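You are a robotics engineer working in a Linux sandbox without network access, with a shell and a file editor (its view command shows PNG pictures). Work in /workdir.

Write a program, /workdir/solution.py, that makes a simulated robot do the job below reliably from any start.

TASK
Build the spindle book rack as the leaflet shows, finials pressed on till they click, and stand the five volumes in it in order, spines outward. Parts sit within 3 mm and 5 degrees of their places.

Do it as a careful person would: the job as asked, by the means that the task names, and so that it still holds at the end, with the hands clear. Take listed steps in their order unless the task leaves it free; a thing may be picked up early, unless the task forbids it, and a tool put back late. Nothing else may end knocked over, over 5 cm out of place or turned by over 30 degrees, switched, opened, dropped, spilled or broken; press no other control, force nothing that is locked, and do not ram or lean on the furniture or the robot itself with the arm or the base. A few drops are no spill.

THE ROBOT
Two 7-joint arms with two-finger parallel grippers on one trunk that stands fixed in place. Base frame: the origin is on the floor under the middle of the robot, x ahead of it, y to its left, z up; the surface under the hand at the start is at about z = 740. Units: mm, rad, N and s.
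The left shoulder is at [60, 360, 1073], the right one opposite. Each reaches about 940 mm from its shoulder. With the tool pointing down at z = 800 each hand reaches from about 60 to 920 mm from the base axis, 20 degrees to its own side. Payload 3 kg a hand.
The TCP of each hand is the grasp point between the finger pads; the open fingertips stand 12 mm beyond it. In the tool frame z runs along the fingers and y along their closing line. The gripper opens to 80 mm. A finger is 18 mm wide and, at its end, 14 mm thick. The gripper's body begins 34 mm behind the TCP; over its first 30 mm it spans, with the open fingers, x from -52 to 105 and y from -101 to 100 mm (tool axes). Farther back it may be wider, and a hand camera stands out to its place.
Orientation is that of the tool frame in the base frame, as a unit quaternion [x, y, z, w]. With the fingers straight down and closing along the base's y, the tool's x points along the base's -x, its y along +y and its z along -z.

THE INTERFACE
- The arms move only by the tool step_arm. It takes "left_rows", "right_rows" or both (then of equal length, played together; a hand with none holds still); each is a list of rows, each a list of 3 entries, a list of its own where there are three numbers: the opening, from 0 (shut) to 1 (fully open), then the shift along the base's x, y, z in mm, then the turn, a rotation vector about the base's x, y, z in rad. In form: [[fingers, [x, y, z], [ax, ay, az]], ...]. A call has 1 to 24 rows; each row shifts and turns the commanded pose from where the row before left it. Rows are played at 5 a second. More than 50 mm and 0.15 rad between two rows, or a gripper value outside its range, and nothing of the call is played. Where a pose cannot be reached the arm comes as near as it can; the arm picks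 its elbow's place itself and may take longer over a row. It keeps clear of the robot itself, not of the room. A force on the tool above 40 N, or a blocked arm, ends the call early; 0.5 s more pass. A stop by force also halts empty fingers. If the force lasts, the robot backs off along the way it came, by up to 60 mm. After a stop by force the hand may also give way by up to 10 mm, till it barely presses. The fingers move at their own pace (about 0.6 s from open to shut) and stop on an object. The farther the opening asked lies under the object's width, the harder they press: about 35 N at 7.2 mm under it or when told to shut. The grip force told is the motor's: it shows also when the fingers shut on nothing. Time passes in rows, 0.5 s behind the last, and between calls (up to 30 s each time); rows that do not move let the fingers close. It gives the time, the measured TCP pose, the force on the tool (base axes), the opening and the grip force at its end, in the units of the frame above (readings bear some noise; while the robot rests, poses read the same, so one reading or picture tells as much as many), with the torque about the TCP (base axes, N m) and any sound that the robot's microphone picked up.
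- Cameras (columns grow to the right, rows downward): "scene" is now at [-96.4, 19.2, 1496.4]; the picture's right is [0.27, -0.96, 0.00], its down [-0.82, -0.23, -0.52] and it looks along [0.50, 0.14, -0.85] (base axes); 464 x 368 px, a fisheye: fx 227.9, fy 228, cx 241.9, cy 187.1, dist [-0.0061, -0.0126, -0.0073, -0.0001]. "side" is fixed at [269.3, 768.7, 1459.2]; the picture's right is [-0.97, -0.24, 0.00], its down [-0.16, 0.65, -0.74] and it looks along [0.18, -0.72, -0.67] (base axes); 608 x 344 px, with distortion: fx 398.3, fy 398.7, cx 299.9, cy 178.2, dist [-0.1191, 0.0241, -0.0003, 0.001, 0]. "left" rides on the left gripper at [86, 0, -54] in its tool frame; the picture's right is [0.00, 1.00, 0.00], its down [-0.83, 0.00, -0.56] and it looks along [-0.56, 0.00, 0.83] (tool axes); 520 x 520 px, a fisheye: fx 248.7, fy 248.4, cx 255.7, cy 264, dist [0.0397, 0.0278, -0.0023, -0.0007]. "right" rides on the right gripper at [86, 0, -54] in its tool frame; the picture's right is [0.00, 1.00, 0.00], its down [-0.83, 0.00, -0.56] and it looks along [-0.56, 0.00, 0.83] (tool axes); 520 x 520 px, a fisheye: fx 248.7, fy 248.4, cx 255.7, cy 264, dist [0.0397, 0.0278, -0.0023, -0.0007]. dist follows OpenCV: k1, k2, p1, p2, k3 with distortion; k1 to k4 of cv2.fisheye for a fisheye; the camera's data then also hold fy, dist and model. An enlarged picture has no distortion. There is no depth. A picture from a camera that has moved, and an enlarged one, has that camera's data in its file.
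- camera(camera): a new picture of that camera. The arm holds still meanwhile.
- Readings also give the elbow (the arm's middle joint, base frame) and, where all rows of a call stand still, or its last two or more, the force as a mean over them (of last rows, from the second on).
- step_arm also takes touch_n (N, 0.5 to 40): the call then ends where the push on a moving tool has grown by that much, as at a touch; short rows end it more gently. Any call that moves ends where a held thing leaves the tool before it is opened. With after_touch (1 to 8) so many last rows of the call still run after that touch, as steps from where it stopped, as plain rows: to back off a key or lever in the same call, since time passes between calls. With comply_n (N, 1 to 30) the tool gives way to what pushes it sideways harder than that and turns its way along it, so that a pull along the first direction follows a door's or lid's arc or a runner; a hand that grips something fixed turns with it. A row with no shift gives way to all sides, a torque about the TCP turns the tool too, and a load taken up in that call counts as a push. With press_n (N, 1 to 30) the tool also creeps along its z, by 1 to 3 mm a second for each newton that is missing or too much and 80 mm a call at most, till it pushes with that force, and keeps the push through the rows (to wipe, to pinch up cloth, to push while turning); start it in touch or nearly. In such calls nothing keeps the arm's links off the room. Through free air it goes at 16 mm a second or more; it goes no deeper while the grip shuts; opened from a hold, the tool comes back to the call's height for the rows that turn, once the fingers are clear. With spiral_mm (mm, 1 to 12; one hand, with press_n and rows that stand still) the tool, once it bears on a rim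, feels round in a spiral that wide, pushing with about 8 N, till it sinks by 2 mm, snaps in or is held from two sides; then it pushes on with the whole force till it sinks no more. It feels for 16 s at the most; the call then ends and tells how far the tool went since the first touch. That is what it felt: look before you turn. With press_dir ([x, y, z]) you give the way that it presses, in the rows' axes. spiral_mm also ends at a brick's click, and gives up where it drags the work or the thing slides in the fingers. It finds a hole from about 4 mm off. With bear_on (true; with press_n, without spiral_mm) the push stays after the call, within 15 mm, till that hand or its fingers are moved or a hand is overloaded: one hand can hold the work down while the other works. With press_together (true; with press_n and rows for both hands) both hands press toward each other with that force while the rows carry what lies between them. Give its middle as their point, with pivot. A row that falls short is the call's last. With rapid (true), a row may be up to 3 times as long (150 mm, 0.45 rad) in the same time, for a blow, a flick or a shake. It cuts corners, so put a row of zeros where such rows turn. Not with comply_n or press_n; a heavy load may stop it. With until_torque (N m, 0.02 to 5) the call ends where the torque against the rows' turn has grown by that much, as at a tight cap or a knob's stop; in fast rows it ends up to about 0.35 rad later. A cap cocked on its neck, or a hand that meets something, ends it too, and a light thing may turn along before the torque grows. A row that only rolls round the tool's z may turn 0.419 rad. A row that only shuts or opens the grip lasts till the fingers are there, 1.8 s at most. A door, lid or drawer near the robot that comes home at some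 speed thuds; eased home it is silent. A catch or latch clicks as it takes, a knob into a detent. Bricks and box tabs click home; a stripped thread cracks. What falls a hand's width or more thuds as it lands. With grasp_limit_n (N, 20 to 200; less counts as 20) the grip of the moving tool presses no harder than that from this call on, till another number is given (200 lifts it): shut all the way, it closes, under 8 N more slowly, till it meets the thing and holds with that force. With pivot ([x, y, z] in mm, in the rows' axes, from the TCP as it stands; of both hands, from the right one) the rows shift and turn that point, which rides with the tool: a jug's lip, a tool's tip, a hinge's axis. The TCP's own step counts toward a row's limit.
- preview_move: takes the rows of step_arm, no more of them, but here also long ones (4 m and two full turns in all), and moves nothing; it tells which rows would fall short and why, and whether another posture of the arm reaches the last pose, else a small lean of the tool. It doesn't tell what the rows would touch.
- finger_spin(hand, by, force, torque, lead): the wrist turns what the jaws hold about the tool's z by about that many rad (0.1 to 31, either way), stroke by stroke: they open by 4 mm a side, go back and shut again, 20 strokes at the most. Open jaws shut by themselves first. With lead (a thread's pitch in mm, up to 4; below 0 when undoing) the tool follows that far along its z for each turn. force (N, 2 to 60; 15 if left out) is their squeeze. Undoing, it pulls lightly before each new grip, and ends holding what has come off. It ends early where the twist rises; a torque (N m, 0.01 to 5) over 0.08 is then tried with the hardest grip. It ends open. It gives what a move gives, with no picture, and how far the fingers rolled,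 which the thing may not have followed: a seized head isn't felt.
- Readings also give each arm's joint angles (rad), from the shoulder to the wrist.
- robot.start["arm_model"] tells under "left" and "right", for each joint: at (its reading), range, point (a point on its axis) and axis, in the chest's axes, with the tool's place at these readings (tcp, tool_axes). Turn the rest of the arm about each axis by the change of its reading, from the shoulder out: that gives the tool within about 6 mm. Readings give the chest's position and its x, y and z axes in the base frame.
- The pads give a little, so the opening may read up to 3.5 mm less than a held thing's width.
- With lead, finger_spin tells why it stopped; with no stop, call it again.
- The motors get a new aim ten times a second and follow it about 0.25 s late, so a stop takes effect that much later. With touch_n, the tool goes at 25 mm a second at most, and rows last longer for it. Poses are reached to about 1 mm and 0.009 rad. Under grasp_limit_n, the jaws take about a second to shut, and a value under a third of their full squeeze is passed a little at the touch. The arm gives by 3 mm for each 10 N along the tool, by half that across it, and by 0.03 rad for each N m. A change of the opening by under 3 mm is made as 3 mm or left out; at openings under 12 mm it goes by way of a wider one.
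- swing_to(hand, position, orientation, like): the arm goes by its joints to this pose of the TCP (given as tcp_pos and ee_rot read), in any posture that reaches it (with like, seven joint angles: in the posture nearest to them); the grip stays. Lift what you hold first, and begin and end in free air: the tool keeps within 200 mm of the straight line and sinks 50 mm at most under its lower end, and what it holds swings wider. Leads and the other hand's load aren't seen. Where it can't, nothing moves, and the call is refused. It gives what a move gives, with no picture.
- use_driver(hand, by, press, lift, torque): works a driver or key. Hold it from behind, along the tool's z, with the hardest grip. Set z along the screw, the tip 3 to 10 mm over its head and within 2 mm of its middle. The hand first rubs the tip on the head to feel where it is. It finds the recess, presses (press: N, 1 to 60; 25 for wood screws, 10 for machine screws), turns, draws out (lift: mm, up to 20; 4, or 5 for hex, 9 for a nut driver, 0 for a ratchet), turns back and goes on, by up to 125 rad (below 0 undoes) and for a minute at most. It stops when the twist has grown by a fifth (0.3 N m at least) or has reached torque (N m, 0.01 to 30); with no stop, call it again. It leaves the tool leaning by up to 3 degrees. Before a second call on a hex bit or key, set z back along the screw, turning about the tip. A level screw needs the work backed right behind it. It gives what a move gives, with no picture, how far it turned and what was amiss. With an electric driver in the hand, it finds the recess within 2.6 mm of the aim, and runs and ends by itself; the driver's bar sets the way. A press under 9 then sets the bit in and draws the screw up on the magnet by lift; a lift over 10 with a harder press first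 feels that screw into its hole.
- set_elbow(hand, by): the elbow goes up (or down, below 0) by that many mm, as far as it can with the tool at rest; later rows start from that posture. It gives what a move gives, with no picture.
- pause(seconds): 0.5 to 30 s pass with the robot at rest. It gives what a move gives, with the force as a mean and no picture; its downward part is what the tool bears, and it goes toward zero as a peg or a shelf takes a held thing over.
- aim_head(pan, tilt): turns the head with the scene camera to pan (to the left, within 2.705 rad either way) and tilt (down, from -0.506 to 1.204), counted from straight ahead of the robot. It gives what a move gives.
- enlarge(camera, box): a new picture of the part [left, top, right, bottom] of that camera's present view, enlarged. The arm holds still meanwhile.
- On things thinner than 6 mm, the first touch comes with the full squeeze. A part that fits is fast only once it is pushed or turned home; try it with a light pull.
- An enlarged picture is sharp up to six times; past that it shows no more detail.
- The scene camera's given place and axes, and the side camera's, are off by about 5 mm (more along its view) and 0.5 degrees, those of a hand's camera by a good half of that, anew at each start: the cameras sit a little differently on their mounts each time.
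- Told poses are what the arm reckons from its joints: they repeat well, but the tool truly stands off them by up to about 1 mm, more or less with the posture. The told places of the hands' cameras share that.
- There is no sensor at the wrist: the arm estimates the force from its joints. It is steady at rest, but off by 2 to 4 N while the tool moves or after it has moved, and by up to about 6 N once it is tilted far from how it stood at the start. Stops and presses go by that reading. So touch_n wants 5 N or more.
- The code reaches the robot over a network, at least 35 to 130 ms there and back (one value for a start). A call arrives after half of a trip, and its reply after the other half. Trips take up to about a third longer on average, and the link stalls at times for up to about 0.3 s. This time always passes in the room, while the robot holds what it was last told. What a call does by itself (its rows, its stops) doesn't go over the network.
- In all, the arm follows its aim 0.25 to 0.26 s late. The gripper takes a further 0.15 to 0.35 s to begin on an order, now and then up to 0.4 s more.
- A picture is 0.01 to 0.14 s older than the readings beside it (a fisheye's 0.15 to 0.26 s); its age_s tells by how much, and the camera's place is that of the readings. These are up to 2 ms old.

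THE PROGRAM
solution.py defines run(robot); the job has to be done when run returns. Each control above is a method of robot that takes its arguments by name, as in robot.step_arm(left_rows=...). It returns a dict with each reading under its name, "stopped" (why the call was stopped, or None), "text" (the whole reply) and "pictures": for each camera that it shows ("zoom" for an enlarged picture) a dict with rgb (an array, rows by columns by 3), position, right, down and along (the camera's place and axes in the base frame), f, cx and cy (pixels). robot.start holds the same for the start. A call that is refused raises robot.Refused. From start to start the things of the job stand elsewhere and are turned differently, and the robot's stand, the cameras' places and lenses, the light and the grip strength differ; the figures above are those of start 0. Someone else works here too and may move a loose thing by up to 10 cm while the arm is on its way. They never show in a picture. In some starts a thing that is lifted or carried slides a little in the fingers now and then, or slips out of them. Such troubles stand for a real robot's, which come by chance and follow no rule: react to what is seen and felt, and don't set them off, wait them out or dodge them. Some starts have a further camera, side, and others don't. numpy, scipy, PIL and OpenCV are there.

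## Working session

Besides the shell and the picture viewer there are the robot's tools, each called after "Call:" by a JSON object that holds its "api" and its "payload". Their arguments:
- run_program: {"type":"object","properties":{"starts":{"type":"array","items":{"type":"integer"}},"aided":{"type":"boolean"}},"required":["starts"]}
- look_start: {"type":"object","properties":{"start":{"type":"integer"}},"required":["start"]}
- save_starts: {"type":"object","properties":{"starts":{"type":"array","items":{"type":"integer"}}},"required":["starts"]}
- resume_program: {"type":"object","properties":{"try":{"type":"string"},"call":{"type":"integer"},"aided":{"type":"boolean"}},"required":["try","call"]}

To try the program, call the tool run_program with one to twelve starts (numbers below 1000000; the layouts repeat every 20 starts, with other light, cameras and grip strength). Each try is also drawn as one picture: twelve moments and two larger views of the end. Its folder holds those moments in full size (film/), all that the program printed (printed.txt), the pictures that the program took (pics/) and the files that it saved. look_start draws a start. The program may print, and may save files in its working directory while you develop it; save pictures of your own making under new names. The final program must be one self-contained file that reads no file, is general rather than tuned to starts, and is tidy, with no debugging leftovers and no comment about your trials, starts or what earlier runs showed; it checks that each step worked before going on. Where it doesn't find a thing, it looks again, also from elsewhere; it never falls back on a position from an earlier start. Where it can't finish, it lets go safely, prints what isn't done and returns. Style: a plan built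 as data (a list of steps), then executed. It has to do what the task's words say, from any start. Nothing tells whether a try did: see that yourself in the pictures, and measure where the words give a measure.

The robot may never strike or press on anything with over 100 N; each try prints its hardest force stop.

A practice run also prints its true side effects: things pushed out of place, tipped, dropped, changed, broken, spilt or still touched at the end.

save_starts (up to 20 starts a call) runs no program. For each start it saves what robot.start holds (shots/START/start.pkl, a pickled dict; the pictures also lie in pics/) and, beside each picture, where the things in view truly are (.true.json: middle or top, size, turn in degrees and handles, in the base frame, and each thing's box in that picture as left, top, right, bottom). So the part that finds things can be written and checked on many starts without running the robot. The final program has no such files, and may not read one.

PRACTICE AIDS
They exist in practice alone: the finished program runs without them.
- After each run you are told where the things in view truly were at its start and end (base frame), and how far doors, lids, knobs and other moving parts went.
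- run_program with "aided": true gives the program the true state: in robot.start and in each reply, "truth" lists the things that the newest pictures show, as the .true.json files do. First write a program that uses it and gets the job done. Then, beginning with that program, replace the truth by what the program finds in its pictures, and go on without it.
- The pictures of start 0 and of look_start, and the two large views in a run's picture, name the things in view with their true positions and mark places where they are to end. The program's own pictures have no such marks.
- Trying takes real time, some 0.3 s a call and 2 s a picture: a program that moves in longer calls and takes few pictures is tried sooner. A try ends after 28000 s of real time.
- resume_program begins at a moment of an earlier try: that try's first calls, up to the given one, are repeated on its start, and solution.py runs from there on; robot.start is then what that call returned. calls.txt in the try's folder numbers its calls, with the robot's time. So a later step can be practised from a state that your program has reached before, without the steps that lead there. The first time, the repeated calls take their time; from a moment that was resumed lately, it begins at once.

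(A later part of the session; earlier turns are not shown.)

View /workdir/tmp/o.png

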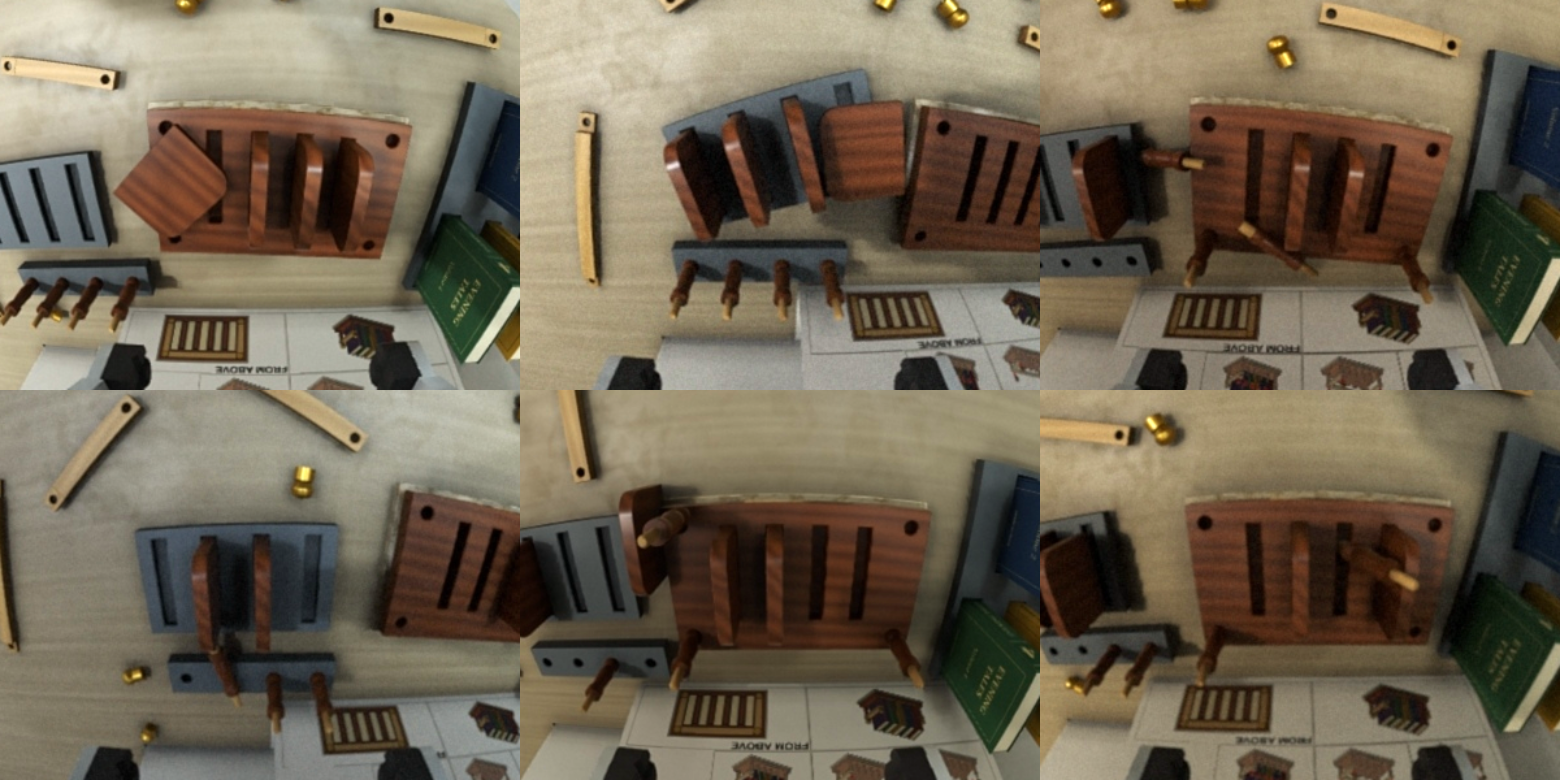

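```bash
cd /workdir; wc -l dev/src/*; cat dev/src/10_geometry* dev/src/20_shapes* dev/src/25_parts*
```

```text
  163 dev/src/10_geometry.py
  139 dev/src/20_shapes.py
  185 dev/src/25_parts.py
   56 dev/src/30_view.py
  118 dev/src/32_fit.py
   57 dev/src/34_scan.py
  106 dev/src/40_arm.py
  139 dev/src/45_hand.py
   77 dev/src/50_world.py
  162 dev/src/52_survey.py
  274 dev/src/55_plan.py
  492 dev/src/60_job.py
   23 dev/src/70_run.py
 1991 total
import contextlib
import copy
import itertools
from dataclasses import dataclass

import cv2
import numpy as np
from scipy import fft
from scipy.spatial import KDTree
from scipy.spatial.transform import Rotation

# ---------------------------------------------------------------- geometry
# Poses are 4 x 4 matrices in the base frame, lengths are mm, named angles are degrees.

X, Y, Z = np.eye(3)


def frame(position=(0, 0, 0), rotation=np.eye(3)):
    pose = np.eye(4)
    pose[:3, :3], pose[:3, 3] = rotation, position
    return pose


def shift(x=0.0, y=0.0, z=0.0):
    return frame((x, y, z))


def spin(rotvec):
    return Rotation.from_rotvec(rotvec).as_matrix()


def rotvec(rotation):
    return Rotation.from_matrix(rotation).as_rotvec()


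def turn(axis, degrees):
    return frame(rotation=spin(axis * np.radians(degrees)))


def flat(x, y, z, yaw=0.0):
    return shift(x, y, z) @ turn(Z, yaw)


def nudge(six):
    """The small motion with these three shifts (mm) and three turns (rad)."""
    return frame(six[:3], spin(six[3:]))


def inverse(pose):
    return frame(-pose[:3, :3].T @ pose[:3, 3], pose[:3, :3].T)


def apply(pose, points):
    return np.asarray(points, float) @ pose[:3, :3].T + pose[:3, 3]


def where(pose):
    return pose[:3, 3].copy()


def heading(pose):
    return np.degrees(np.arctan2(pose[1, 0], pose[0, 0]))


def wrap(degrees, period=360.0):
    return (degrees + period / 2) % period - period / 2


def length(vectors):
    return np.linalg.norm(vectors, axis=-1)


def unit(vectors):
    return vectors / np.maximum(length(vectors), 1e-9)[..., None]


def distance(a, b):
    return float(length(where(a) - where(b)))


def angle(a, b):
    return float(np.degrees(length(rotvec(a[:3, :3].T @ b[:3, :3]))))


DOWN = turn(Y, 180)


def pointing(position, yaw=0.0, tilt=0.0):
    """A tool pose with the fingers down; a tilt over 0 raises the camera, one under 0 lowers it."""
    return shift(*position) @ turn(Z, yaw) @ turn(Y, tilt) @ DOWN


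class Boxes:
    """A set of solid boxes."""

    def __init__(self, poses=(), halves=()):
        self.poses = np.reshape(poses, (-1, 4, 4))
        self.halves = np.reshape(halves, (-1, 3))

    @classmethod
    def spanning(cls, *spans):
        """Each span is (x0, x1, y0, y1, z0, z1)."""
        spans = np.reshape(np.array(spans, float), (-1, 3, 2))
        return cls([frame(s.mean(1)) for s in spans], np.abs(np.diff(spans))[..., 0] / 2)

    def at(self, pose):
        return Boxes(pose @ self.poses, self.halves)

    def grown(self, by):
        return Boxes(self.poses, self.halves + by)

    def __add__(self, other):
        return Boxes(np.concatenate([self.poses, other.poses]), np.concatenate([self.halves, other.halves]))

    def __getitem__(self, some):
        return Boxes(self.poses[some], self.halves[some])

    def corners(self):
        signs = np.array(list(itertools.product((-1, 1), repeat=3)))
        return ((signs * self.halves[:, None]) @ self.poses[:, :3, :3].swapaxes(1, 2)
                + self.poses[:, None, :3, 3]).reshape(-1, 3)

    def middle(self):
        return (self.corners().min(0) + self.corners().max(0)) / 2

    def lowest(self, poses):
        """For each pose of this set, the height of its lowest corner."""
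        return (poses[..., 2, :3] @ self.corners().T).min(-1) + poses[..., 2, 3]

    def local(self, points):
        return np.einsum("...bi,bij->...bj", points[..., None, :] - self.poses[:, :3, 3], self.poses[:, :3, :3])

    def distances(self, points):
        """From each point to each box."""
        return length(np.maximum(np.abs(self.local(points)) - self.halves, 0))

    def hide(self, points, eye):
        """Which of the points lie behind a box, seen from eye."""
        start = self.local(eye)
        ray = self.local(points) - start
        ray[np.abs(ray) < 1e-9] = 1e-9
        a, b = (-self.halves - start) / ray, (self.halves - start) / ray
        enter, leave = np.minimum(a, b).max(-1), np.maximum(a, b).min(-1)
        return ((enter < leave) & (enter < 1) & (leave > 0)).any(-1)

    def gaps(self, poses, others, cap=40.0):
        """For each pose of this set, its least gap to the others (under 0: they overlap)."""
        poses = np.reshape(poses, (-1, 4, 4))
        least = np.full(len(poses), cap)
        mine = poses[:, None] @ self.poses
        rough = others.distances(mine[..., :3, 3]) - length(self.halves)[:, None]
        k, i, j = np.nonzero(rough < cap)
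        a, b = mine[k, i, :3, :3].swapaxes(1, 2), others.poses[j, :3, :3].swapaxes(1, 2)
        crossed = np.cross(a[:, :, None], b[:, None]).reshape(-1, 9, 3)
        axes = np.concatenate([a, b, unit(crossed) * (length(crossed) > 1e-3)[..., None]], 1)
        apart = np.abs(np.einsum("nai,ni->na", axes, mine[k, i, :3, 3] - others.poses[j, :3, 3]))
        for box_axes, halves in ((a, self.halves[i]), (b, others.halves[j])):
            apart -= np.einsum("nab,nb->na", np.abs(axes @ box_axes.swapaxes(1, 2)), halves)
        apart[length(axes) < 0.5] = -np.inf
        np.minimum.at(least, k, apart.max(1, initial=-np.inf))
        return least


# ---------------------------------------------------------------- shapes
# An edge is six vectors: a point, the way along it, the way out, the normals of the two faces that meet there,
# and how the colour inside is expected to differ from that outside (brightness, redness, yellowness).

DARK, BRIGHT, EITHER = (-1, 0, 0), (1, 0, 0), (0, 0, 0)
MAHOGANY, BEECH, BRASS, SLATE = (0.1, 2, 0), (0.3, 1.5, 2), (0, 0.2, 0.6), (-0.5, -1, -1.5)


def edge(point, along, out, first, second, contrast):
    return np.array([point, along, out, first, second, contrast], float)


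def moved(edges, pose):
    edges = np.array(edges, float).reshape(-1, 6, 3)
    edges[:, :5] = edges[:, :5] @ pose[:3, :3].T
    edges[:, 0] += where(pose)
    return edges


def oblong(half_x, half_y, x=0.0, y=0.0):
    return np.array([(1, 1), (-1, 1), (-1, -1), (1, -1)]) * (half_x, half_y) + (x, y)


def circle(radius, x=0.0, y=0.0, sides=16):
    angles = np.arange(sides) * 2 * np.pi / sides
    return np.c_[np.cos(angles), np.sin(angles)] * radius / np.cos(np.pi / sides) + (x, y)


def stations(start, end, step):
    count = max(1, round(float(length(end - start)) / step))
    return start + np.outer(np.arange(count) + 0.5, end - start) / count


def sides(corners, z, step):
    """Points round a level, counter-clockwise outline, each with the way along and the way out."""
    corners = np.c_[corners, np.full(len(corners), z)]
    for start, end in zip(corners, np.roll(corners, -1, 0)):
        along = unit(end - start)
        for point in stations(start, end, step):
            yield point, along, np.cross(along, Z)


def patch(corners, z, contrast, step=7.0):
    """The edges of a patch on a face that looks up."""
    return [edge(point, along, out, Z, Z, contrast) for point, along, out in sides(corners, z, step)]


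def prism(corners, low, high, contrast, step=7.0, fewest=3):
    edges = [edge(point, along, out + cap, cap, out, contrast)
             for z, cap in ((low, -Z), (high, Z)) for point, along, out in sides(corners, z, step)]
    outs = [out for _, _, out in sides(corners, 0, np.inf)]
    for corner, before, after in zip(corners, np.roll(outs, 1, 0), outs):
        edges += [edge(point, Z, before + after, before, after, contrast)
                  for point in stations(np.r_[corner, low], np.r_[corner, high], min(step, (high - low) / fewest))]
    return edges


def rims(profile, contrast):
    """The sharp rings of a turned body; its profile is a list of (height, radius) from the foot up."""
    profile = np.array([(profile[0][0], 0), *profile, (profile[-1][0], 0)], float)
    slopes = unit(np.diff(profile, axis=0))
    edges = []
    for (z, radius), below, above in zip(profile[1:-1], slopes, slopes[1:]):
        if below @ above < 0.8 and below[0] * above[1] < below[1] * above[0] and radius > 2:
            for point, along, out in sides(circle(radius), z, np.inf):
                first, second = below[0] * out - below[1] * Z, above[0] * out - above[1] * Z
                edges.append(edge(point, along, first + second, first, second, contrast))
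    return edges


def contour(profile, contrast, eye):
    """The outline of a turned body as it is seen from eye."""
    heights, radii = np.transpose(profile)
    z = np.arange(heights[0] + 0.3, heights[-1] - 0.1, 0.1)
    radius = np.interp(z, heights, radii)
    slope = np.gradient(radius, z)
    cosine = (radius + slope * (eye[2] - z)) / max(np.hypot(*eye[:2]), 1e-6)
    z, radius, slope, cosine = (values[np.abs(cosine) < 0.995, None] for values in (z, radius, slope, cosine))
    toward = unit(eye * (1, 1, 0))
    edges = []
    for side in (-1, 1):
        radial = cosine * toward + side * np.sqrt(1 - cosine ** 2) * np.cross(Z, toward)
        points, outs = radius * radial + z * Z, radial - slope * Z
        walked = np.cumsum(length(np.cross(np.diff(points, axis=0, prepend=points[:1]), unit(eye))))
        some = np.unique(walked // min(2.5, np.ptp(heights) / 10), return_index=True)[1]
        points, outs = points[some], outs[some]
        edges.append(np.stack([points, unit(np.cross(outs, eye - points)), outs, eye - points, points - eye,
                               np.tile(contrast, (len(some), 1))], 1))
    return np.concatenate(edges)


class Shape:
    """What a thing looks like and the room it takes, in its own frame."""

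    def __init__(self, boxes, edges=(), turned=(), cores=None):
        self.boxes = boxes
        self.cores = boxes.grown(-2.5) if cores is None else cores
        self.edges = moved(edges, np.eye(4))
        self.turned = list(turned)

    @classmethod
    def lathed(cls, boxes, *pieces):
        """Each piece is a profile and its contrast."""
        heights, radii = np.concatenate([profile for profile, _ in pieces]).T
        levels = np.linspace(heights[0], heights[-1], 6)
        spans = [(-r, r, -r, r, z0, z1) for z0, z1 in zip(levels, levels[1:])
                 for r in [0.65 * np.interp(np.linspace(z0, z1), heights, radii).min()]]
        return cls(boxes, [e for piece in pieces for e in rims(*piece)], [(np.eye(4), *piece) for piece in pieces],
                   Boxes.spanning(*spans).grown(-0.2))

    def at(self, pose):
        return Shape(self.boxes.at(pose), moved(self.edges, pose),
                     [(pose @ axis, *piece) for axis, *piece in self.turned], self.cores.at(pose))

    def __add__(self, other):
        return Shape(self.boxes + other.boxes, np.concatenate([self.edges, other.edges]),
                     self.turned + other.turned, self.cores + other.cores)

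    @staticmethod
    def joined(shapes):
        """Several shapes as one, without the edges where they touch."""
        whole = Shape(Boxes())
        for shape in shapes:
            others = sum((other.boxes for other in shapes if other is not shape), Boxes())
            free = others.distances(shape.edges[:, 0]).min(1, initial=9) > 1.2
            whole += Shape(shape.boxes, shape.edges[free], shape.turned, shape.cores)
        return whole

    def outline(self, eye):
        """The edges that show from eye. Creases, where the thing lies on both sides, have no known contrast."""
        edges = np.concatenate([self.edges] + [moved(contour(*piece, apply(inverse(axis), eye)), axis)
                                               for axis, *piece in self.turned])
        facing = np.einsum("nfi,ni->nf", unit(edges[:, 3:5]), unit(eye - edges[:, 0])) > 0.03
        crease = facing.all(1) & (edges[:, 3] != edges[:, 4]).any(1)
        edges[crease, 5] = EITHER
        edges = edges[facing.any(1) & ~(crease & ((edges[:, 3] * edges[:, 4]).sum(1) > 0.8))]
        return edges[~self.cores.hide(edges[:, 0], eye)]


# ---------------------------------------------------------------- the parts
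# A part's frame has its origin in the middle of its foot, z up, and x across the way it is gripped (along it for a
# rail). The base's x runs to the right and its y to the back, seen from its label.

TABLE = 740.0
POSTS = [(-101.5, 56), (101.5, 56), (-101.5, -56), (101.5, -56)]
SLOTS = [(u, -8) for u in (-58.8, -19.6, 19.6, 58.8)]
COVERS = {"red": (0, 1, -0.1), "blue": (0, -0.6, -0.8), "yellow": (0, 0.3, 0.95), "green": (0, -0.9, 0.4),
          "purple": (0, 0.35, -0.95)}

BASE = Shape(
    Boxes.spanning((-124, 124, -78, 78, 0, 15), (-118.5, 118.5, -72.5, 72.5, 15, 34)),
    prism(oblong(118.5, 72.6), 15.5, 34, MAHOGANY, 9)
    + [e for post in POSTS for e in patch(circle(6.1, *post), 33.2, DARK)]
    + [e for slot in SLOTS for e in patch(oblong(6.45, 45.4, *slot), 33.2, DARK)])

SPINDLE = Shape.lathed(
    Boxes.spanning((-6, 6, -6, 6, 0, 14), (-9, 9, -9, 9, 14, 72), (-4, 4, -4, 4, 72, 96)),
    ([(0, 4.9), (1.2, 5.9), (14, 5.9)], (0.5, 0, 1)),
    ([(14, 8.7), (20, 8.9), (24.5, 6.8), (36, 8.4), (56, 6.9), (62, 8.8), (71.8, 8.8)], MAHOGANY),
    ([(71.8, 3.9), (94, 3.9), (96, 2.8)], (0.3, 0.7, 1.5)))

FINIAL = Shape.lathed(
    Boxes.spanning((-9, 9, -9, 9, 0, 13), (-10, 10, -10, 10, 13, 29.5)),
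    ([(0, 9), (11.3, 9), (13.3, 7.05), (17.3, 9.3), (18.1, 9.7), (19.1, 10), (20.1, 10.1), (21.8, 10), (23, 9.7),
      (24, 9.4), (25, 8.9), (25.9, 8.3), (26.7, 7.3), (27.4, 5.9), (28.2, 3.2), (29.4, 0.1)], BRASS))
BALL = shift(z=20.1)  # where the finial is widest
ON_ITS_SIDE = shift(-14.6, 0, 9) @ turn(Y, 87)
PIN = Shape.lathed(Boxes(), ([(0.5, 3.9), (8, 3.9), (10, 2.8)], (0, 0.7, 1.5)))  # as far as it stands over the rails


def divider_shape():
    angles = np.radians(np.linspace(0, 90, 5))
    corner = np.c_[np.cos(angles), np.sin(angles)] * 18 + (26.8, 57.8)
    outline = np.r_[[(-44.8, 0.2), (44.8, 0.2)], corner, corner[::-1] * (-1, 1)]
    shape = Shape(Boxes.spanning((-45, 45, 0, 76, -6, 6)), prism(outline, -5.9, 5.9, (0.3, 2, 0), 9, 8),
                  cores=Boxes.spanning((-43, 43, 2, 62, -4.5, 4.5), (-32, 32, 2, 74, -4.5, 4.5)))
    return shape.at(frame(rotation=np.array([Y, Z, X]).T))


def rail_shape(hole, laps):
    """A rail with a hole that far to either side. laps gives, for each halved end, the heights that it spans."""
    low, high = (side * (hole - 9 if side in laps else hole + 9.1) for side in (-1, 1))
    edges = prism(oblong((high - low) / 2, 9.1, (high + low) / 2), 0, 14, BEECH)
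    spans = [(low, high, -9, 9, 0, 14)]
    for side, (foot, top) in laps.items():
        edges = [e for e in edges if side * e[0, 0] < hole - 9.1 or not foot <= e[0, 2] <= top]
        edges += [e for e in prism(oblong(9.1, 9.1, side * hole), foot, top, BEECH, 6) if side * e[0, 0] > hole - 9]
        spans.append((side * (hole - 12), side * (hole + 9), -9, 9, foot, top))
    for side in (-1, 1):
        edges += patch(circle(4.3, side * hole, 0, 12), laps.get(side, (0, 14))[1] - 0.3, DARK)
    return Shape(Boxes.spanning(*spans), edges, cores=Boxes.spanning(*spans).grown(-1.5))


def book_shape(cover):
    """A volume. Its few edges that run across are set closer, as they alone tell how far back it stands."""
    coarse, fine = (prism(oblong(11.8, 50), 0, 142, np.multiply(cover, 1.5) + (-0.3, 0, 0), step)
                    + patch(oblong(9.95, 47.7, 0, 0.6), 139, BRIGHT, 0.7 * step) for step in (12, 2.2))
    edges = [e for e in coarse if abs(e[1, 0]) < 0.5]
    edges += [e for e in fine if abs(e[1, 0]) > 0.5 and abs(e[0, 0]) < 9.5 and e[0, 1] < 49.9 and e[0, 2] < 141]
    return Shape(Boxes.spanning((-12, 12, -50, 50, 0, 142)), edges, cores=Boxes.spanning((-10, 10, -48, 48, 2, 136)))


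def holder_shape(half_x, half_y, height):
    return Shape(Boxes.spanning((-half_x, half_x, -half_y, half_y, 0, height)),
                 prism(oblong(half_x, half_y), 0, height, SLATE, 12))


def pad_shape(side):
    """The dark pad of a finger, in the tool's frame with the jaws shut."""
    edges = [edge((9, side * y, 10.2), Y, Z, X, Z, DARK) for y in np.linspace(1.5, 8.5, 5)]
    edges += [edge((9, side * 9.5, z), Z, side * Y, X, X, DARK) for z in np.linspace(-3, 9, 7)]
    edges += [edge((-9, side * y, -4.65), Y, -Z, -Z, -X, DARK) for y in np.linspace(1, 6, 4)]
    return Shape(Boxes(), edges)


DIVIDER, BOOK = divider_shape(), book_shape((0, 0, 0))
LONG_RAIL, SHORT_RAIL = rail_shape(101.5, {-1: (0, 7), 1: (0, 7)}), rail_shape(56, {1: (7, 14)})
PADS = {side: pad_shape(side) for side in (-1, 1)}

# The leaflet's frame lies in the middle of its foot, with x to the back. It leans, it is known by its drawing of the
# rack from above, and it stands before a wall.
LEAFLET = Shape(
    Boxes.spanning((-213, 213, 0, 312, -100, 0)),
    patch(oblong(54.6, 33.7, 100.3, 48.4), 0, DARK)
    + [e for k in range(-2, 3) for e in patch(oblong(4.3, 20.3, 100.3 + 17.3 * k, 45.2), 0, BRIGHT, 10)],
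).at(turn(Y, 11) @ frame(rotation=np.array([-Y, Z, -X]).T))
WALL = Shape(Boxes.spanning((0, 600, -1500, 1500, 0, 1500)),
             [edge((0, y, 0), Y, -X, Z, Z, (0, -1, -2)) for y in np.linspace(-370, -250, 25)]).at(shift(97.5))


@dataclass(eq=False)
class Grip:
    """A way to hold a part: the tool's pose in the part's frame, and the width between the jaws."""
    pose: np.ndarray
    width: float
    cost: float = 0.0  # how much worse than the best way it is


@dataclass(eq=False)
class Kind:
    """What is known of one kind of part. Heights count from its seat in the rack."""
    shape: Shape
    period: float  # the turn about z after which it looks the same
    grips: list
    mouth: float  # the height at which it begins to enter
    releases: tuple  # heights at which it may be let go
    rest: np.ndarray = None  # its pose on the table, if it can be set down there
    other_grips: list = ()  # these only serve to move it about

    def turns(self):
        return np.array([turn(Z, yaw) for yaw in np.arange(0, 360, self.period)])


def top_grips(width, height, yaws, tilts, offsets=(0,), cost=0.0):
    """Grips from above; a tilted hand holds higher, as one corner of its fingers reaches lower."""
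    return [Grip(pointing((offset, 0, height + abs(tilt) / 15), yaw, tilt), width, cost + abs(tilt) / 10 + abs(offset) / 25)
            for yaw in yaws for tilt in tilts for offset in offsets]


def low_grips(rest, width, spot, yaws, tilts, cost=0.0):
    """Grips on a part in this rest, over a spot of the table, with the fingertips just off it. The first tilt is best."""
    return [Grip(inverse(rest) @ pointing((*spot[:2], 14.5 + min(abs(tilt) / 12, 2)), yaw, tilt), width,
                 cost + abs(tilt - tilts[0]) / 15) for yaw in yaws for tilt in tilts]


def finial_grips(tilts):
    """Grips on a lying finial from all sides: on its ball, keeping off the collar, or from its ball to its foot."""
    grips, centre = [], where(ON_ITS_SIDE @ BALL)
    for skew in range(-42, 43, 7):
        along = turn(Z, skew)[:3, 0]
        grips += low_grips(ON_ITS_SIDE, 20, centre + along * abs(skew) / 9, (skew, skew + 180), tilts, abs(skew) / 10)
        ball, foot = centre + 9.7 * along, where(ON_ITS_SIDE) - 9 * np.sign(skew) * Y
        grips += low_grips(ON_ITS_SIDE, round((ball - foot) @ along), (ball + foot) / 2, (skew - 90, skew + 90), tilts, 4)
    return grips


TILTS = (0, -15, -30, 15)
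KINDS = {
    "divider": Kind(DIVIDER, 180, top_grips(12, 65, [90], TILTS) + top_grips(12, 70, [90], TILTS, cost=1), 16, (1, 5), np.eye(4)),
    "spindle": Kind(SPINDLE, 15, top_grips(8, 87, [0], TILTS) + top_grips(8, 94, [0], TILTS, cost=1), 14, (1, 4, 7)),
    "long rail": Kind(LONG_RAIL, 180, top_grips(18, 14.5, [0], (0, -15, 15), (0, -30, 30)), 24, (1, 6, 12), np.eye(4),
                      top_grips(18, 14.5, [0], (0, -25, 25), (-55, 55, -80, 80))),
    "short rail": Kind(SHORT_RAIL, 360, top_grips(18, 14.5, [0, 180], (0, -15, 15), (0, -20, 20)), 17, (1, 6, 11),
                       np.eye(4), top_grips(18, 14.5, [0, 180], (0, -25, 25), (-38, 38, -54, 54))),
    "finial": Kind(FINIAL, 15, low_grips(ON_ITS_SIDE, 20, where(ON_ITS_SIDE @ BALL), [0], (48, 54, 42)), 10, (0,),
                   ON_ITS_SIDE, finial_grips((0, -15, -25, 22))),
    **{colour + " volume": Kind(book_shape(cover), 360, top_grips(24, 136, [90, -90], TILTS), 60, (1,), np.eye(4))
       for colour, cover in COVERS.items()},
}

# Each holder with what it holds, and where.
HOLDERS = {
    "divider": (holder_shape(94.7, 55.7, 13.5), DIVIDER, [shift(x, 0, 6) for x in (-72, -24, 24, 72)]),
    "spindle": (holder_shape(95, 21.7, 17.5), SPINDLE, [shift(x, 0, 8) for x in (-75, -25, 25, 75)]),
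    "volume": (holder_shape(87.8, 126.9, 15), BOOK,
               [shift(x, y, 6) for x, y in ((-66, 68), (0, 68), (66, 68), (-33, -68), (33, -68))]),
}


@dataclass(eq=False)
class Seat:
    """A place in the rack, in the base's frame, and the kind of part that belongs there."""
    name: str
    part: str
    pose: np.ndarray

    def holds(self, error):
        """Whether a part sits right that is seen to be off its place by this error."""
        middle = KINDS[self.part].shape.boxes.middle()
        return error is not None and length(apply(error, middle) - middle) < 2.8 and angle(error, np.eye(4)) < 4.5


CORNERS = ["back left", "back right", "front left", "front right"]
DIVIDER_SEATS = [Seat(f"divider {k + 1}", "divider", shift(*slot, 18)) for k, slot in enumerate(SLOTS)]
SPINDLE_SEATS = [Seat(f"{corner} spindle", "spindle", shift(*post, 20)) for corner, post in zip(CORNERS, POSTS)]
RAIL_SEATS = [Seat("back rail", "long rail", shift(0, 56, 92)),
              Seat("left rail", "short rail", flat(-101.5, 0, 92, 90)),
              Seat("right rail", "short rail", flat(101.5, 0, 92, 90))]
FINIAL_SEATS = [Seat(f"{corner} finial", "finial", shift(*post, 106)) for corner, post in zip(CORNERS, POSTS)]
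VOLUME_SEATS = [Seat(f"volume {k + 1}", colour + " volume", shift(39.2 * (k - 2), -7.3, 34))
                for k, colour in enumerate(COVERS)]
SEATS = DIVIDER_SEATS + SPINDLE_SEATS + RAIL_SEATS + FINIAL_SEATS + VOLUME_SEATS
```

```bash
cd /workdir; cat dev/src/60_job* | head -420
```

```text
# ---------------------------------------------------------------- doing the job

TRIES = 10


class Job:
    def __init__(self, robot):
        self.robot = robot
        self.hands = [Hand(robot, "right"), Hand(robot, "left")]
        self.world = World()

    # ------------------------------------------------------------ moving

    def straighten(self, hand):
        """Brings an arm whose elbow has strayed back into its usual posture, as far as there is room for that."""
        if hand.strays():
            hand.lift_elbow()
        if hand.strays():
            body, obstacles = hand.body(), self.world.obstacles(hand.load)
            up = shift(z=max(0.0, CLEAR_HEIGHTS[1] - body.lowest(hand.pose)))
            swing = up @ hand.kinematics.forward(np.linspace(hand.angles, hand.posture(), 12))[0]
            if body.gaps(swing, obstacles).min() > 30 and hand.reaches([up @ hand.pose]):
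                hand.line(up @ hand.pose)
                hand.swing_back()

    def move(self, hand, goal):
        """Brings the hand to goal by a free way."""
        front = self.world.leaflet[0, 3] if self.world.leaflet is not None else np.inf
        for legs in routes(hand, goal, self.world.obstacles(hand.load) + hand.other_arm, front):
            if len(legs) == 1 or hand.reaches(sum(legs, [])):
                break
        else:
            hand.give_up(goal, f"the {hand.name} hand finds no free way")
        stopped = (hand.play([pose for leg in legs[:-1] for pose in leg + leg[-1:]])
                   or distance(hand.pose, goal) + angle(hand.pose, goal) > 3 and hand.line(goal, 20, touch_n=12))
        if stopped:
            hand.give_up(goal, f"the {hand.name} hand was stopped on its way", 5)

    def park(self, hand):
        if distance(hand.pose, hand.home) > 20:
            self.straighten(hand)
            self.move(hand, hand.home)
            self.straighten(hand)

    def travel(self, hand, goal):
        """Brings the hand to goal, with the other one out of its way."""
        self.park(self.hands[hand is self.hands[0]])
        self.straighten(hand)
        self.move(hand, goal)

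    def look_from(self, hand, x, y, z):
        self.travel(hand, hand.upright_at((x, y, z)))
        return hand.look()

    # ------------------------------------------------------------ looking round

    def find_base(self):
        hand = self.hands[0]
        for x, y in ((400, -40), (520, 60), (400, 200), (520, -200)):
            found = find_rack(self.world, [self.look_from(hand, x, y, 1080)], WHOLE_TABLE, 2.5)
            if found.support > SEEN:
                self.world.rack = found.pose
                return
        raise Trouble("the base is not to be seen")

    def calibrate(self, hand):
        x, y, _ = where(self.world.rack)
        base_views, finger_views = [], []
        for dx, dy, z, opening in ((-130, 90, 1000, 80), (-30, 10, 970, 24)):
            hand.set_fingers(opening)
            self.travel(hand, hand.upright_at((x + dx, y + dy * hand.side, z)))
            base_views.append(hand.look(BASE.boxes.grown(15).at(self.world.rack).corners()))
            finger_views.append((hand.look(fingers(hand.gap)[::3].grown(8).at(hand.pose).corners()), hand.gap))
        found = calibrate_camera(hand, self.world.rack, base_views, finger_views)
        if found.support < 0.65:
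            raise Trouble(f"the {hand.name} camera could not be calibrated")
        self.world.rack = found.pose

    def tour(self, hand):
        """Views of the hand's side of the table."""
        x, y, _ = where(self.world.rack)
        hand.set_fingers(80)
        stations = ([(-20, 20), (-130, 90), (-10, 260), (-240, 150)] if hand.side > 0 else
                    [(-20, -20), (-130, -90), (-10, -250), (-20, -440), (-200, -420), (-240, -150)])
        return [self.look_from(hand, x + dx, y + dy, 1000) for dx, dy in stations]

    def survey(self):
        world = self.world = World()
        self.find_base()
        tours = []
        for hand in self.hands:
            self.calibrate(hand)
            tours.append(self.tour(hand))
        right, left = tours
        for part in ("divider", "spindle"):
            world.things += [Thing(part, pose) for pose in find_holder(world, right, part)]
        world.things += name_volumes(world, left, find_holder(world, left, "volume"), table_tint(world, left))
        find_backdrop(world, right[:3] + left[:2])
        find_missing(world, right + left)
        find_spots(world, right + left, table_tint(world, right + left))

    def look_round(self):
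        """Checks all that is known of the loose parts, and looks for those that are missing."""
        world = self.world
        views = [view for hand in self.hands for view in self.tour(hand)]
        for thing in world.loose():
            if fit(thing.kind.shape, thing.pose, views, (1.5, 1.5, 1.5, 1, 1, 1), world.screens(thing)).support < GLIMPSED:
                world.things.remove(thing)
        find_missing(world, views)

    def recover(self):
        """Gets the hands clear after a trouble, and finds out how things stand."""
        world = self.world
        for hand in self.hands:
            if hand.load and not hand.grips():
                world.things.remove(hand.load)
                hand.load = None
            if not hand.load and hand.opening == 0:
                hand.set_fingers(hand.gap + TAKE_PLAY)
            if hand.body().gaps(hand.pose, world.obstacles(hand.load))[0] < 10:
                hand.rise(LOOK_RISE)
        if len(world.spots) and any(map(world.missing, KINDS)) and not any(hand.load for hand in self.hands):
            self.look_round()

    def attempt(self, step, *arguments):
        """Does a step of the plan; after a trouble it takes stock and tries again."""
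        for hand in self.hands:
            hand.setbacks.clear()
        for count in range(1, TRIES + 1):
            try:
                if count > 1:
                    self.recover()
                return step(self, *arguments)
            except (Trouble, self.robot.Refused):
                if count == TRIES:
                    raise

    # ------------------------------------------------------------ taking and leaving

    def sight(self, hand, thing):
        """Measures a thing from close by."""
        shape, screens = thing.kind.shape, self.world.screens(thing)
        views = [hand.look(shape.boxes.grown(12).at(thing.pose).corners())]
        rolls = shape is FINIAL and thing.pose[2, 2] < 0.7
        found = match_finial(thing.pose, views, screens) if rolls else match_resting(shape, thing.pose, views, screens)
        if found.support < SEEN:
            if not thing.seat:
                self.world.things.remove(thing)
            raise Trouble(f"the {thing.part} is not where it was")
        thing.pose = found.pose

    def approach(self, thing, way, opening):
        """Brings the hand close over a thing, and gives the way's tool pose for where the thing is then seen."""
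        hand, planned = way.hand, thing.pose
        hand.set_fingers(opening)
        self.travel(hand, shift(z=LOOK_RISE) @ way.tool)
        self.sight(hand, thing)
        tool = thing.pose @ inverse(planned) @ way.tool
        if distance(tool, way.tool) > 5 or angle(tool, way.tool) > 12:
            raise Trouble(f"the {thing.part} lies otherwise than it did")
        hand.line(shift(z=25) @ tool)
        return tool

    def grasp(self, thing, way):
        """Shuts the jaws on a thing where it stands."""
        hand = way.hand
        tool = self.approach(thing, way, way.grip.width + TAKE_PLAY)
        if hand.line(tool, 8, touch_n=8):
            hand.give_up(tool, f"the fingers met something on their way to the {thing.part}", 3)
        hand.width = way.grip.width
        hand.set_fingers(0)
        if not hand.grips():
            hand.give_up(tool, f"the jaws missed the {thing.part}", 3)

    def take(self, thing, way):
        hand = way.hand
        self.grasp(thing, way)
        held = inverse(hand.pose) @ thing.pose
        centre = (inverse(hand.pose) @ thing.pose @ way.grip.pose)[1, 3]
        hand.load, hand.held = thing, shift(y=-centre) @ held
        hand.source = Way(0.0, hand, tool=hand.pose, target=thing.pose)
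        if hand.rise(25, 8) or not hand.grips():
            raise Trouble(f"the {thing.part} did not come along")

    def let_go(self, hand):
        thing = hand.load
        thing.pose, hand.load = hand.load_pose(), None
        hand.set_fingers(hand.width + LEAVE_PLAY)
        hand.rise(LOOK_RISE)
        return thing

    def set_down(self, way):
        hand = way.hand
        self.travel(hand, shift(z=25) @ way.tool)
        hand.line(shift(z=-1) @ way.tool, 4, touch_n=6)
        thing = self.let_go(hand)
        thing.pose = way.target
        self.sight(hand, thing)

    def relocate(self, thing, take, leave):
        self.take(thing, take)
        self.set_down(leave)

    def empty_hands(self):
        for hand in self.hands:
            if hand.load:
                self.set_down(hand.source)

    # ------------------------------------------------------------ the rack

    def measure_rack(self, views, about=np.eye(4), enough=0.33):
        """Fits the rack to the views, most closely at the pose about in its own frame; gives whether it is there."""
        world = self.world
        firm = [seat for seat in SEATS if seat not in VOLUME_SEATS]
        start = shift(z=TABLE - world.rack[2, 3]) @ world.rack @ about
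        found = fit(world.rack_shape(firm).at(inverse(about)), start, views, (2, 2, 0.6, 0, 0, 0.8),
                    world.screens(BASE, *map(world.seated, firm)))
        if found.support > enough:
            world.move_rack(found.pose @ inverse(about))
        return found.support > enough

    def watch_rack(self, hand):
        """Looks whether the rack stands where it stood, and else for where it has gone."""
        world, before = self.world, self.world.rack
        views = [hand.look()]
        if not self.measure_rack(views, enough=SEEN):
            found = find_rack(world, views, around(before, 130))
            for dx, dy in ((-130, 0), (-40, 100), (-40, -100)):
                if found.support < (GLIMPSED if distance(found.pose, before) < 5 else SEEN):
                    views.append(self.look_from(hand, *where(before)[:2] + (dx, dy), 1080))
                    found = find_rack(world, views, around(before, 130))
            if found.support < GLIMPSED:
                raise Trouble("the rack is not to be seen")
            world.move_rack(found.pose)
        return len(views) == 1 and distance(before, world.rack) < 5 and angle(before, world.rack) < 2

    def draw_rack(self, goal):
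        world = self.world
        way = way_to_draw(world, self.hands, goal)
        if way.cost == np.inf:
            raise Trouble("there is no room for the fingers behind the base")
        hand, hook = way.hand, inverse(world.rack) @ way.tool
        hand.set_fingers(80)
        self.travel(hand, shift(z=100) @ way.tool)
        if not self.watch_rack(hand):
            raise Trouble("the rack is not where it was")
        self.move(hand, shift(z=25) @ world.rack @ hook)
        if hand.line(world.rack @ hook, 5, touch_n=8):
            raise Trouble("the fingers met something behind the base")
        tools = rack_path(world.rack, shift(-HOOK_PLAY - 6) @ goal) @ hook
        hand.play(list(tools), touch_n=35)
        world.move_rack(shift(HOOK_PLAY + 5) @ flat(*where(hand.pose @ inverse(hook))[:2], TABLE, heading(goal)))
        hand.line(shift(HOOK_PLAY + 2) @ hand.pose)
        hand.rise(100)
        self.watch_rack(hand)

    def push(self, thing, way):
        """Pushes a thing over the table with the fingers behind it."""
        hand, motion = way.hand, way.target @ inverse(thing.pose)
        tool = self.approach(thing, way, way.grip.width)
        hand.line(tool, 3, touch_n=6)
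        if hand.pose[2, 3] > tool[2, 3] + 2.5:
            hand.give_up(tool, f"the fingers did not get behind the {thing.part}", 3)
        start = hand.pose
        hand.line(motion @ start, 8, touch_n=15)
        thing.pose = shift(*where(hand.pose)[:2] - where(start)[:2]) @ thing.pose
        hand.rise(LOOK_RISE)
        self.sight(hand, thing)

    def put_within_reach(self, thing, later, seat):
        """Moves a thing such that, in the later world, it can be taken to this seat; gives whether that was done."""
        world = self.world
        if not can_take(world, self.hands, thing):
            way = way_to_push(world, self.hands, thing)
            if way.cost < np.inf:
                self.push(thing, way)
        take, leave = detour(world, later, self.hands, thing, seat)
        if take.cost < np.inf:
            self.relocate(thing, take, leave)
        return take.cost < np.inf

    def clear(self, goal):
        """Moves the loose parts that the rack will run into on its way to goal, or hide there."""
        world = self.world
        for thing in 2 * world.lying():
            seat = first_seat(world, thing)
            later = world.before(seat, goal, thing)
            in_path = BASE.boxes.gaps(rack_path(world.rack, goal), thing.kind.shape.boxes.at(thing.pose)).min() < 10
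            now, then = (take_costs(some, self.hands, thing, [thing.pose])[0] for some in (world, later))
            if in_path or then >= max(8, now + 2):
                self.put_within_reach(thing, later, seat)

    def make_room(self):
        """Sees to it that the hands will have room at every seat and every loose part."""
        self.empty_hands()
        for _ in range(4):
            goal = roomy_pose(self.world, self.hands)
            self.clear(goal)
            if distance(goal, self.world.rack) < 1:
                return
            self.draw_rack(goal)

    # ------------------------------------------------------------ fitting the parts

    def fetch(self, seat):
        """Takes a part for this seat, and gives the hand that holds it."""
        world = self.world
        if cheapest(way for hand in self.hands for way in ways_to_seat(world, hand, seat)).cost == np.inf:
            self.make_room()
        things = world.loose(seat.part)
        things = [thing for thing in things if distance(thing.pose, world.rack @ seat.pose) < 30] or things
        if not things:
            raise Trouble(f"no {seat.part} is to be seen")
        way, thing = min(((direct_way(world, self.hands, thing, seat), thing) for thing in things),
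                         key=lambda pair: pair[0].cost)
        if way.cost == np.inf:
            thing = next((thing for thing in things if self.put_within_reach(thing, world, seat)), thing)
            way = direct_way(world, self.hands, thing, seat)
        if way.cost == np.inf:
            raise Trouble(f"the {seat.part} cannot be got at")
        self.take(thing, way)
        return way.hand

    def bring(self, hand, seat):
        """Carries the load to above its seat, and gives the way to let it down."""
        world, thing = self.world, hand.load
        for _ in range(3):
            way = cheapest(ways_to_seat(world, hand, seat, thing, [Grip(inverse(hand.held), hand.width)]))
            if way.cost == np.inf:
                self.empty_hands()
                raise Trouble(f"there is no room for the hand at the {seat.name}")
            way.target = inverse(world.rack) @ way.target
            height = max(CLEAR_HEIGHTS[seat in VOLUME_SEATS] - hand.body().lowest(way.tool), thing.kind.mouth + 25)
            self.travel(hand, shift(z=height) @ way.tool)
            if self.watch_rack(hand):
                return way
        raise Trouble("the rack does not stay in its place")

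    def over(self, hand, way, height):
        """The tool's pose that holds the load that far over its seat."""
        return shift(z=height) @ self.world.rack @ way.target @ inverse(hand.held)

    def look_at_mouth(self, hand, way):
        kind = hand.load.kind
        return hand.look(kind.shape.boxes.grown(14).at(self.world.rack @ way.target @ shift(z=kind.mouth)).corners())

    def measure_pin(self, views, seat):
        """Shifts the rack to where the views show the pin of this finial's seat; gives whether they do."""
        world = self.world
        found = fit(PIN, world.rack @ seat.pose, views, (2.5, 2.5, 1, 0, 0, 0))
        if found.support > GLIMPSED:
            world.move_rack(found.pose @ inverse(seat.pose))
        return found.support > GLIMPSED

    def aim(self, hand, seat, way):
        """Brings the load squarely over the mouth of its seat."""
        world, mouth = self.world, hand.load.kind.mouth
        self.move(hand, self.over(hand, way, mouth + 16))
        views = []
        if seat in FINIAL_SEATS:
            for aside in (-25, 25):
                pose = self.over(hand, way, mouth + 16) @ shift(y=aside)
                if hand.body().gaps(pose, world.obstacles(hand.load))[0] > 6:
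                    hand.line(pose)
                    views.append(self.look_at_mouth(hand, way))
            hand.line(self.over(hand, way, mouth + 16))
        for height in (8, 5, 5):
            views.append(self.look_at_mouth(hand, way))
            if not (self.measure_pin(views, seat) if seat in FINIAL_SEATS else self.measure_rack(views[-1:], seat.pose)):
                raise Trouble("the rack is not where it was")
            error = inverse(world.rack @ way.target) @ hand.load_pose()
            if height == 5 and length(error[:2, 3]) < 0.8 and angle(error, np.eye(4)) < 1.2:
                break
            hand.line(self.over(hand, way, mouth + height))

    def insert(self, hand, way):
        """Lets the load down into its seat, and gives whether it went in."""
        mouth, target = hand.load.kind.mouth, self.over(hand, way, 0)
        hand.line(shift(z=mouth + 2) @ target)
        hand.line(shift(z=way.release) @ target, 4, touch_n=14)
        return hand.pose[2, 3] - target[2, 3] < max(mouth - 4, way.release + 2)

    def shelve(self, hand, way):
        """Feels a volume into its bay and lets it down, leaning it so that the finger gets past the volume to its left."""
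        mouth = hand.load.kind.mouth
        for aside in (0, 2, -2, 4, -4):
            place = self.world.rack @ way.target @ shift(aside)
            hand.line(place @ shift(z=mouth + 2) @ inverse(hand.held))
            if not hand.line(place @ shift(z=26) @ inverse(hand.held), 4, touch_n=10):
                break
            hand.rise(5)
        else:
            return False
        for lean in (1, 2):
            tool = place @ shift(-0.4 * lean) @ turn(Y, lean) @ inverse(hand.held)
            hand.line(shift(z=24) @ tool)
            hand.line(shift(z=0.5) @ tool, 4, touch_n=8)
            if hand.pose[2, 3] - tool[2, 3] < 5:
                break
        return True

    def push_on(self, hand, way):
        """Feels a finial onto its pin, along the camera's line of sight, and pushes it home; gives whether it went on."""
        mouth, target = hand.load.kind.mouth, self.over(hand, way, 0)
        sight = unit(np.cross(target[:3, 1], Z))
        for off in (0, 1.3, -1.3, 2.6, -2.6, 3.9, -3.9):
            tool = shift(*off * sight) @ target
            hand.line(shift(z=mouth + 3) @ tool)
            hand.line(tool, 2, touch_n=7)
            if hand.pose[2, 3] - target[2, 3] < 3.2:
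                hand.line(shift(z=-11) @ tool, 1.5, touch_n=28)
                return True
            hand.rise(target[2, 3] + mouth + 3 - hand.pose[2, 3])
        return False

    def inspect(self, hand, seat):
        """The pose of the part in this seat, counted from its place; None if it is not seen there."""
        world, thing = self.world, self.world.seated(seat)
        view = hand.look(thing.kind.shape.boxes.grown(25).at(thing.pose).corners())
        self.measure_rack([view], seat.pose)
```

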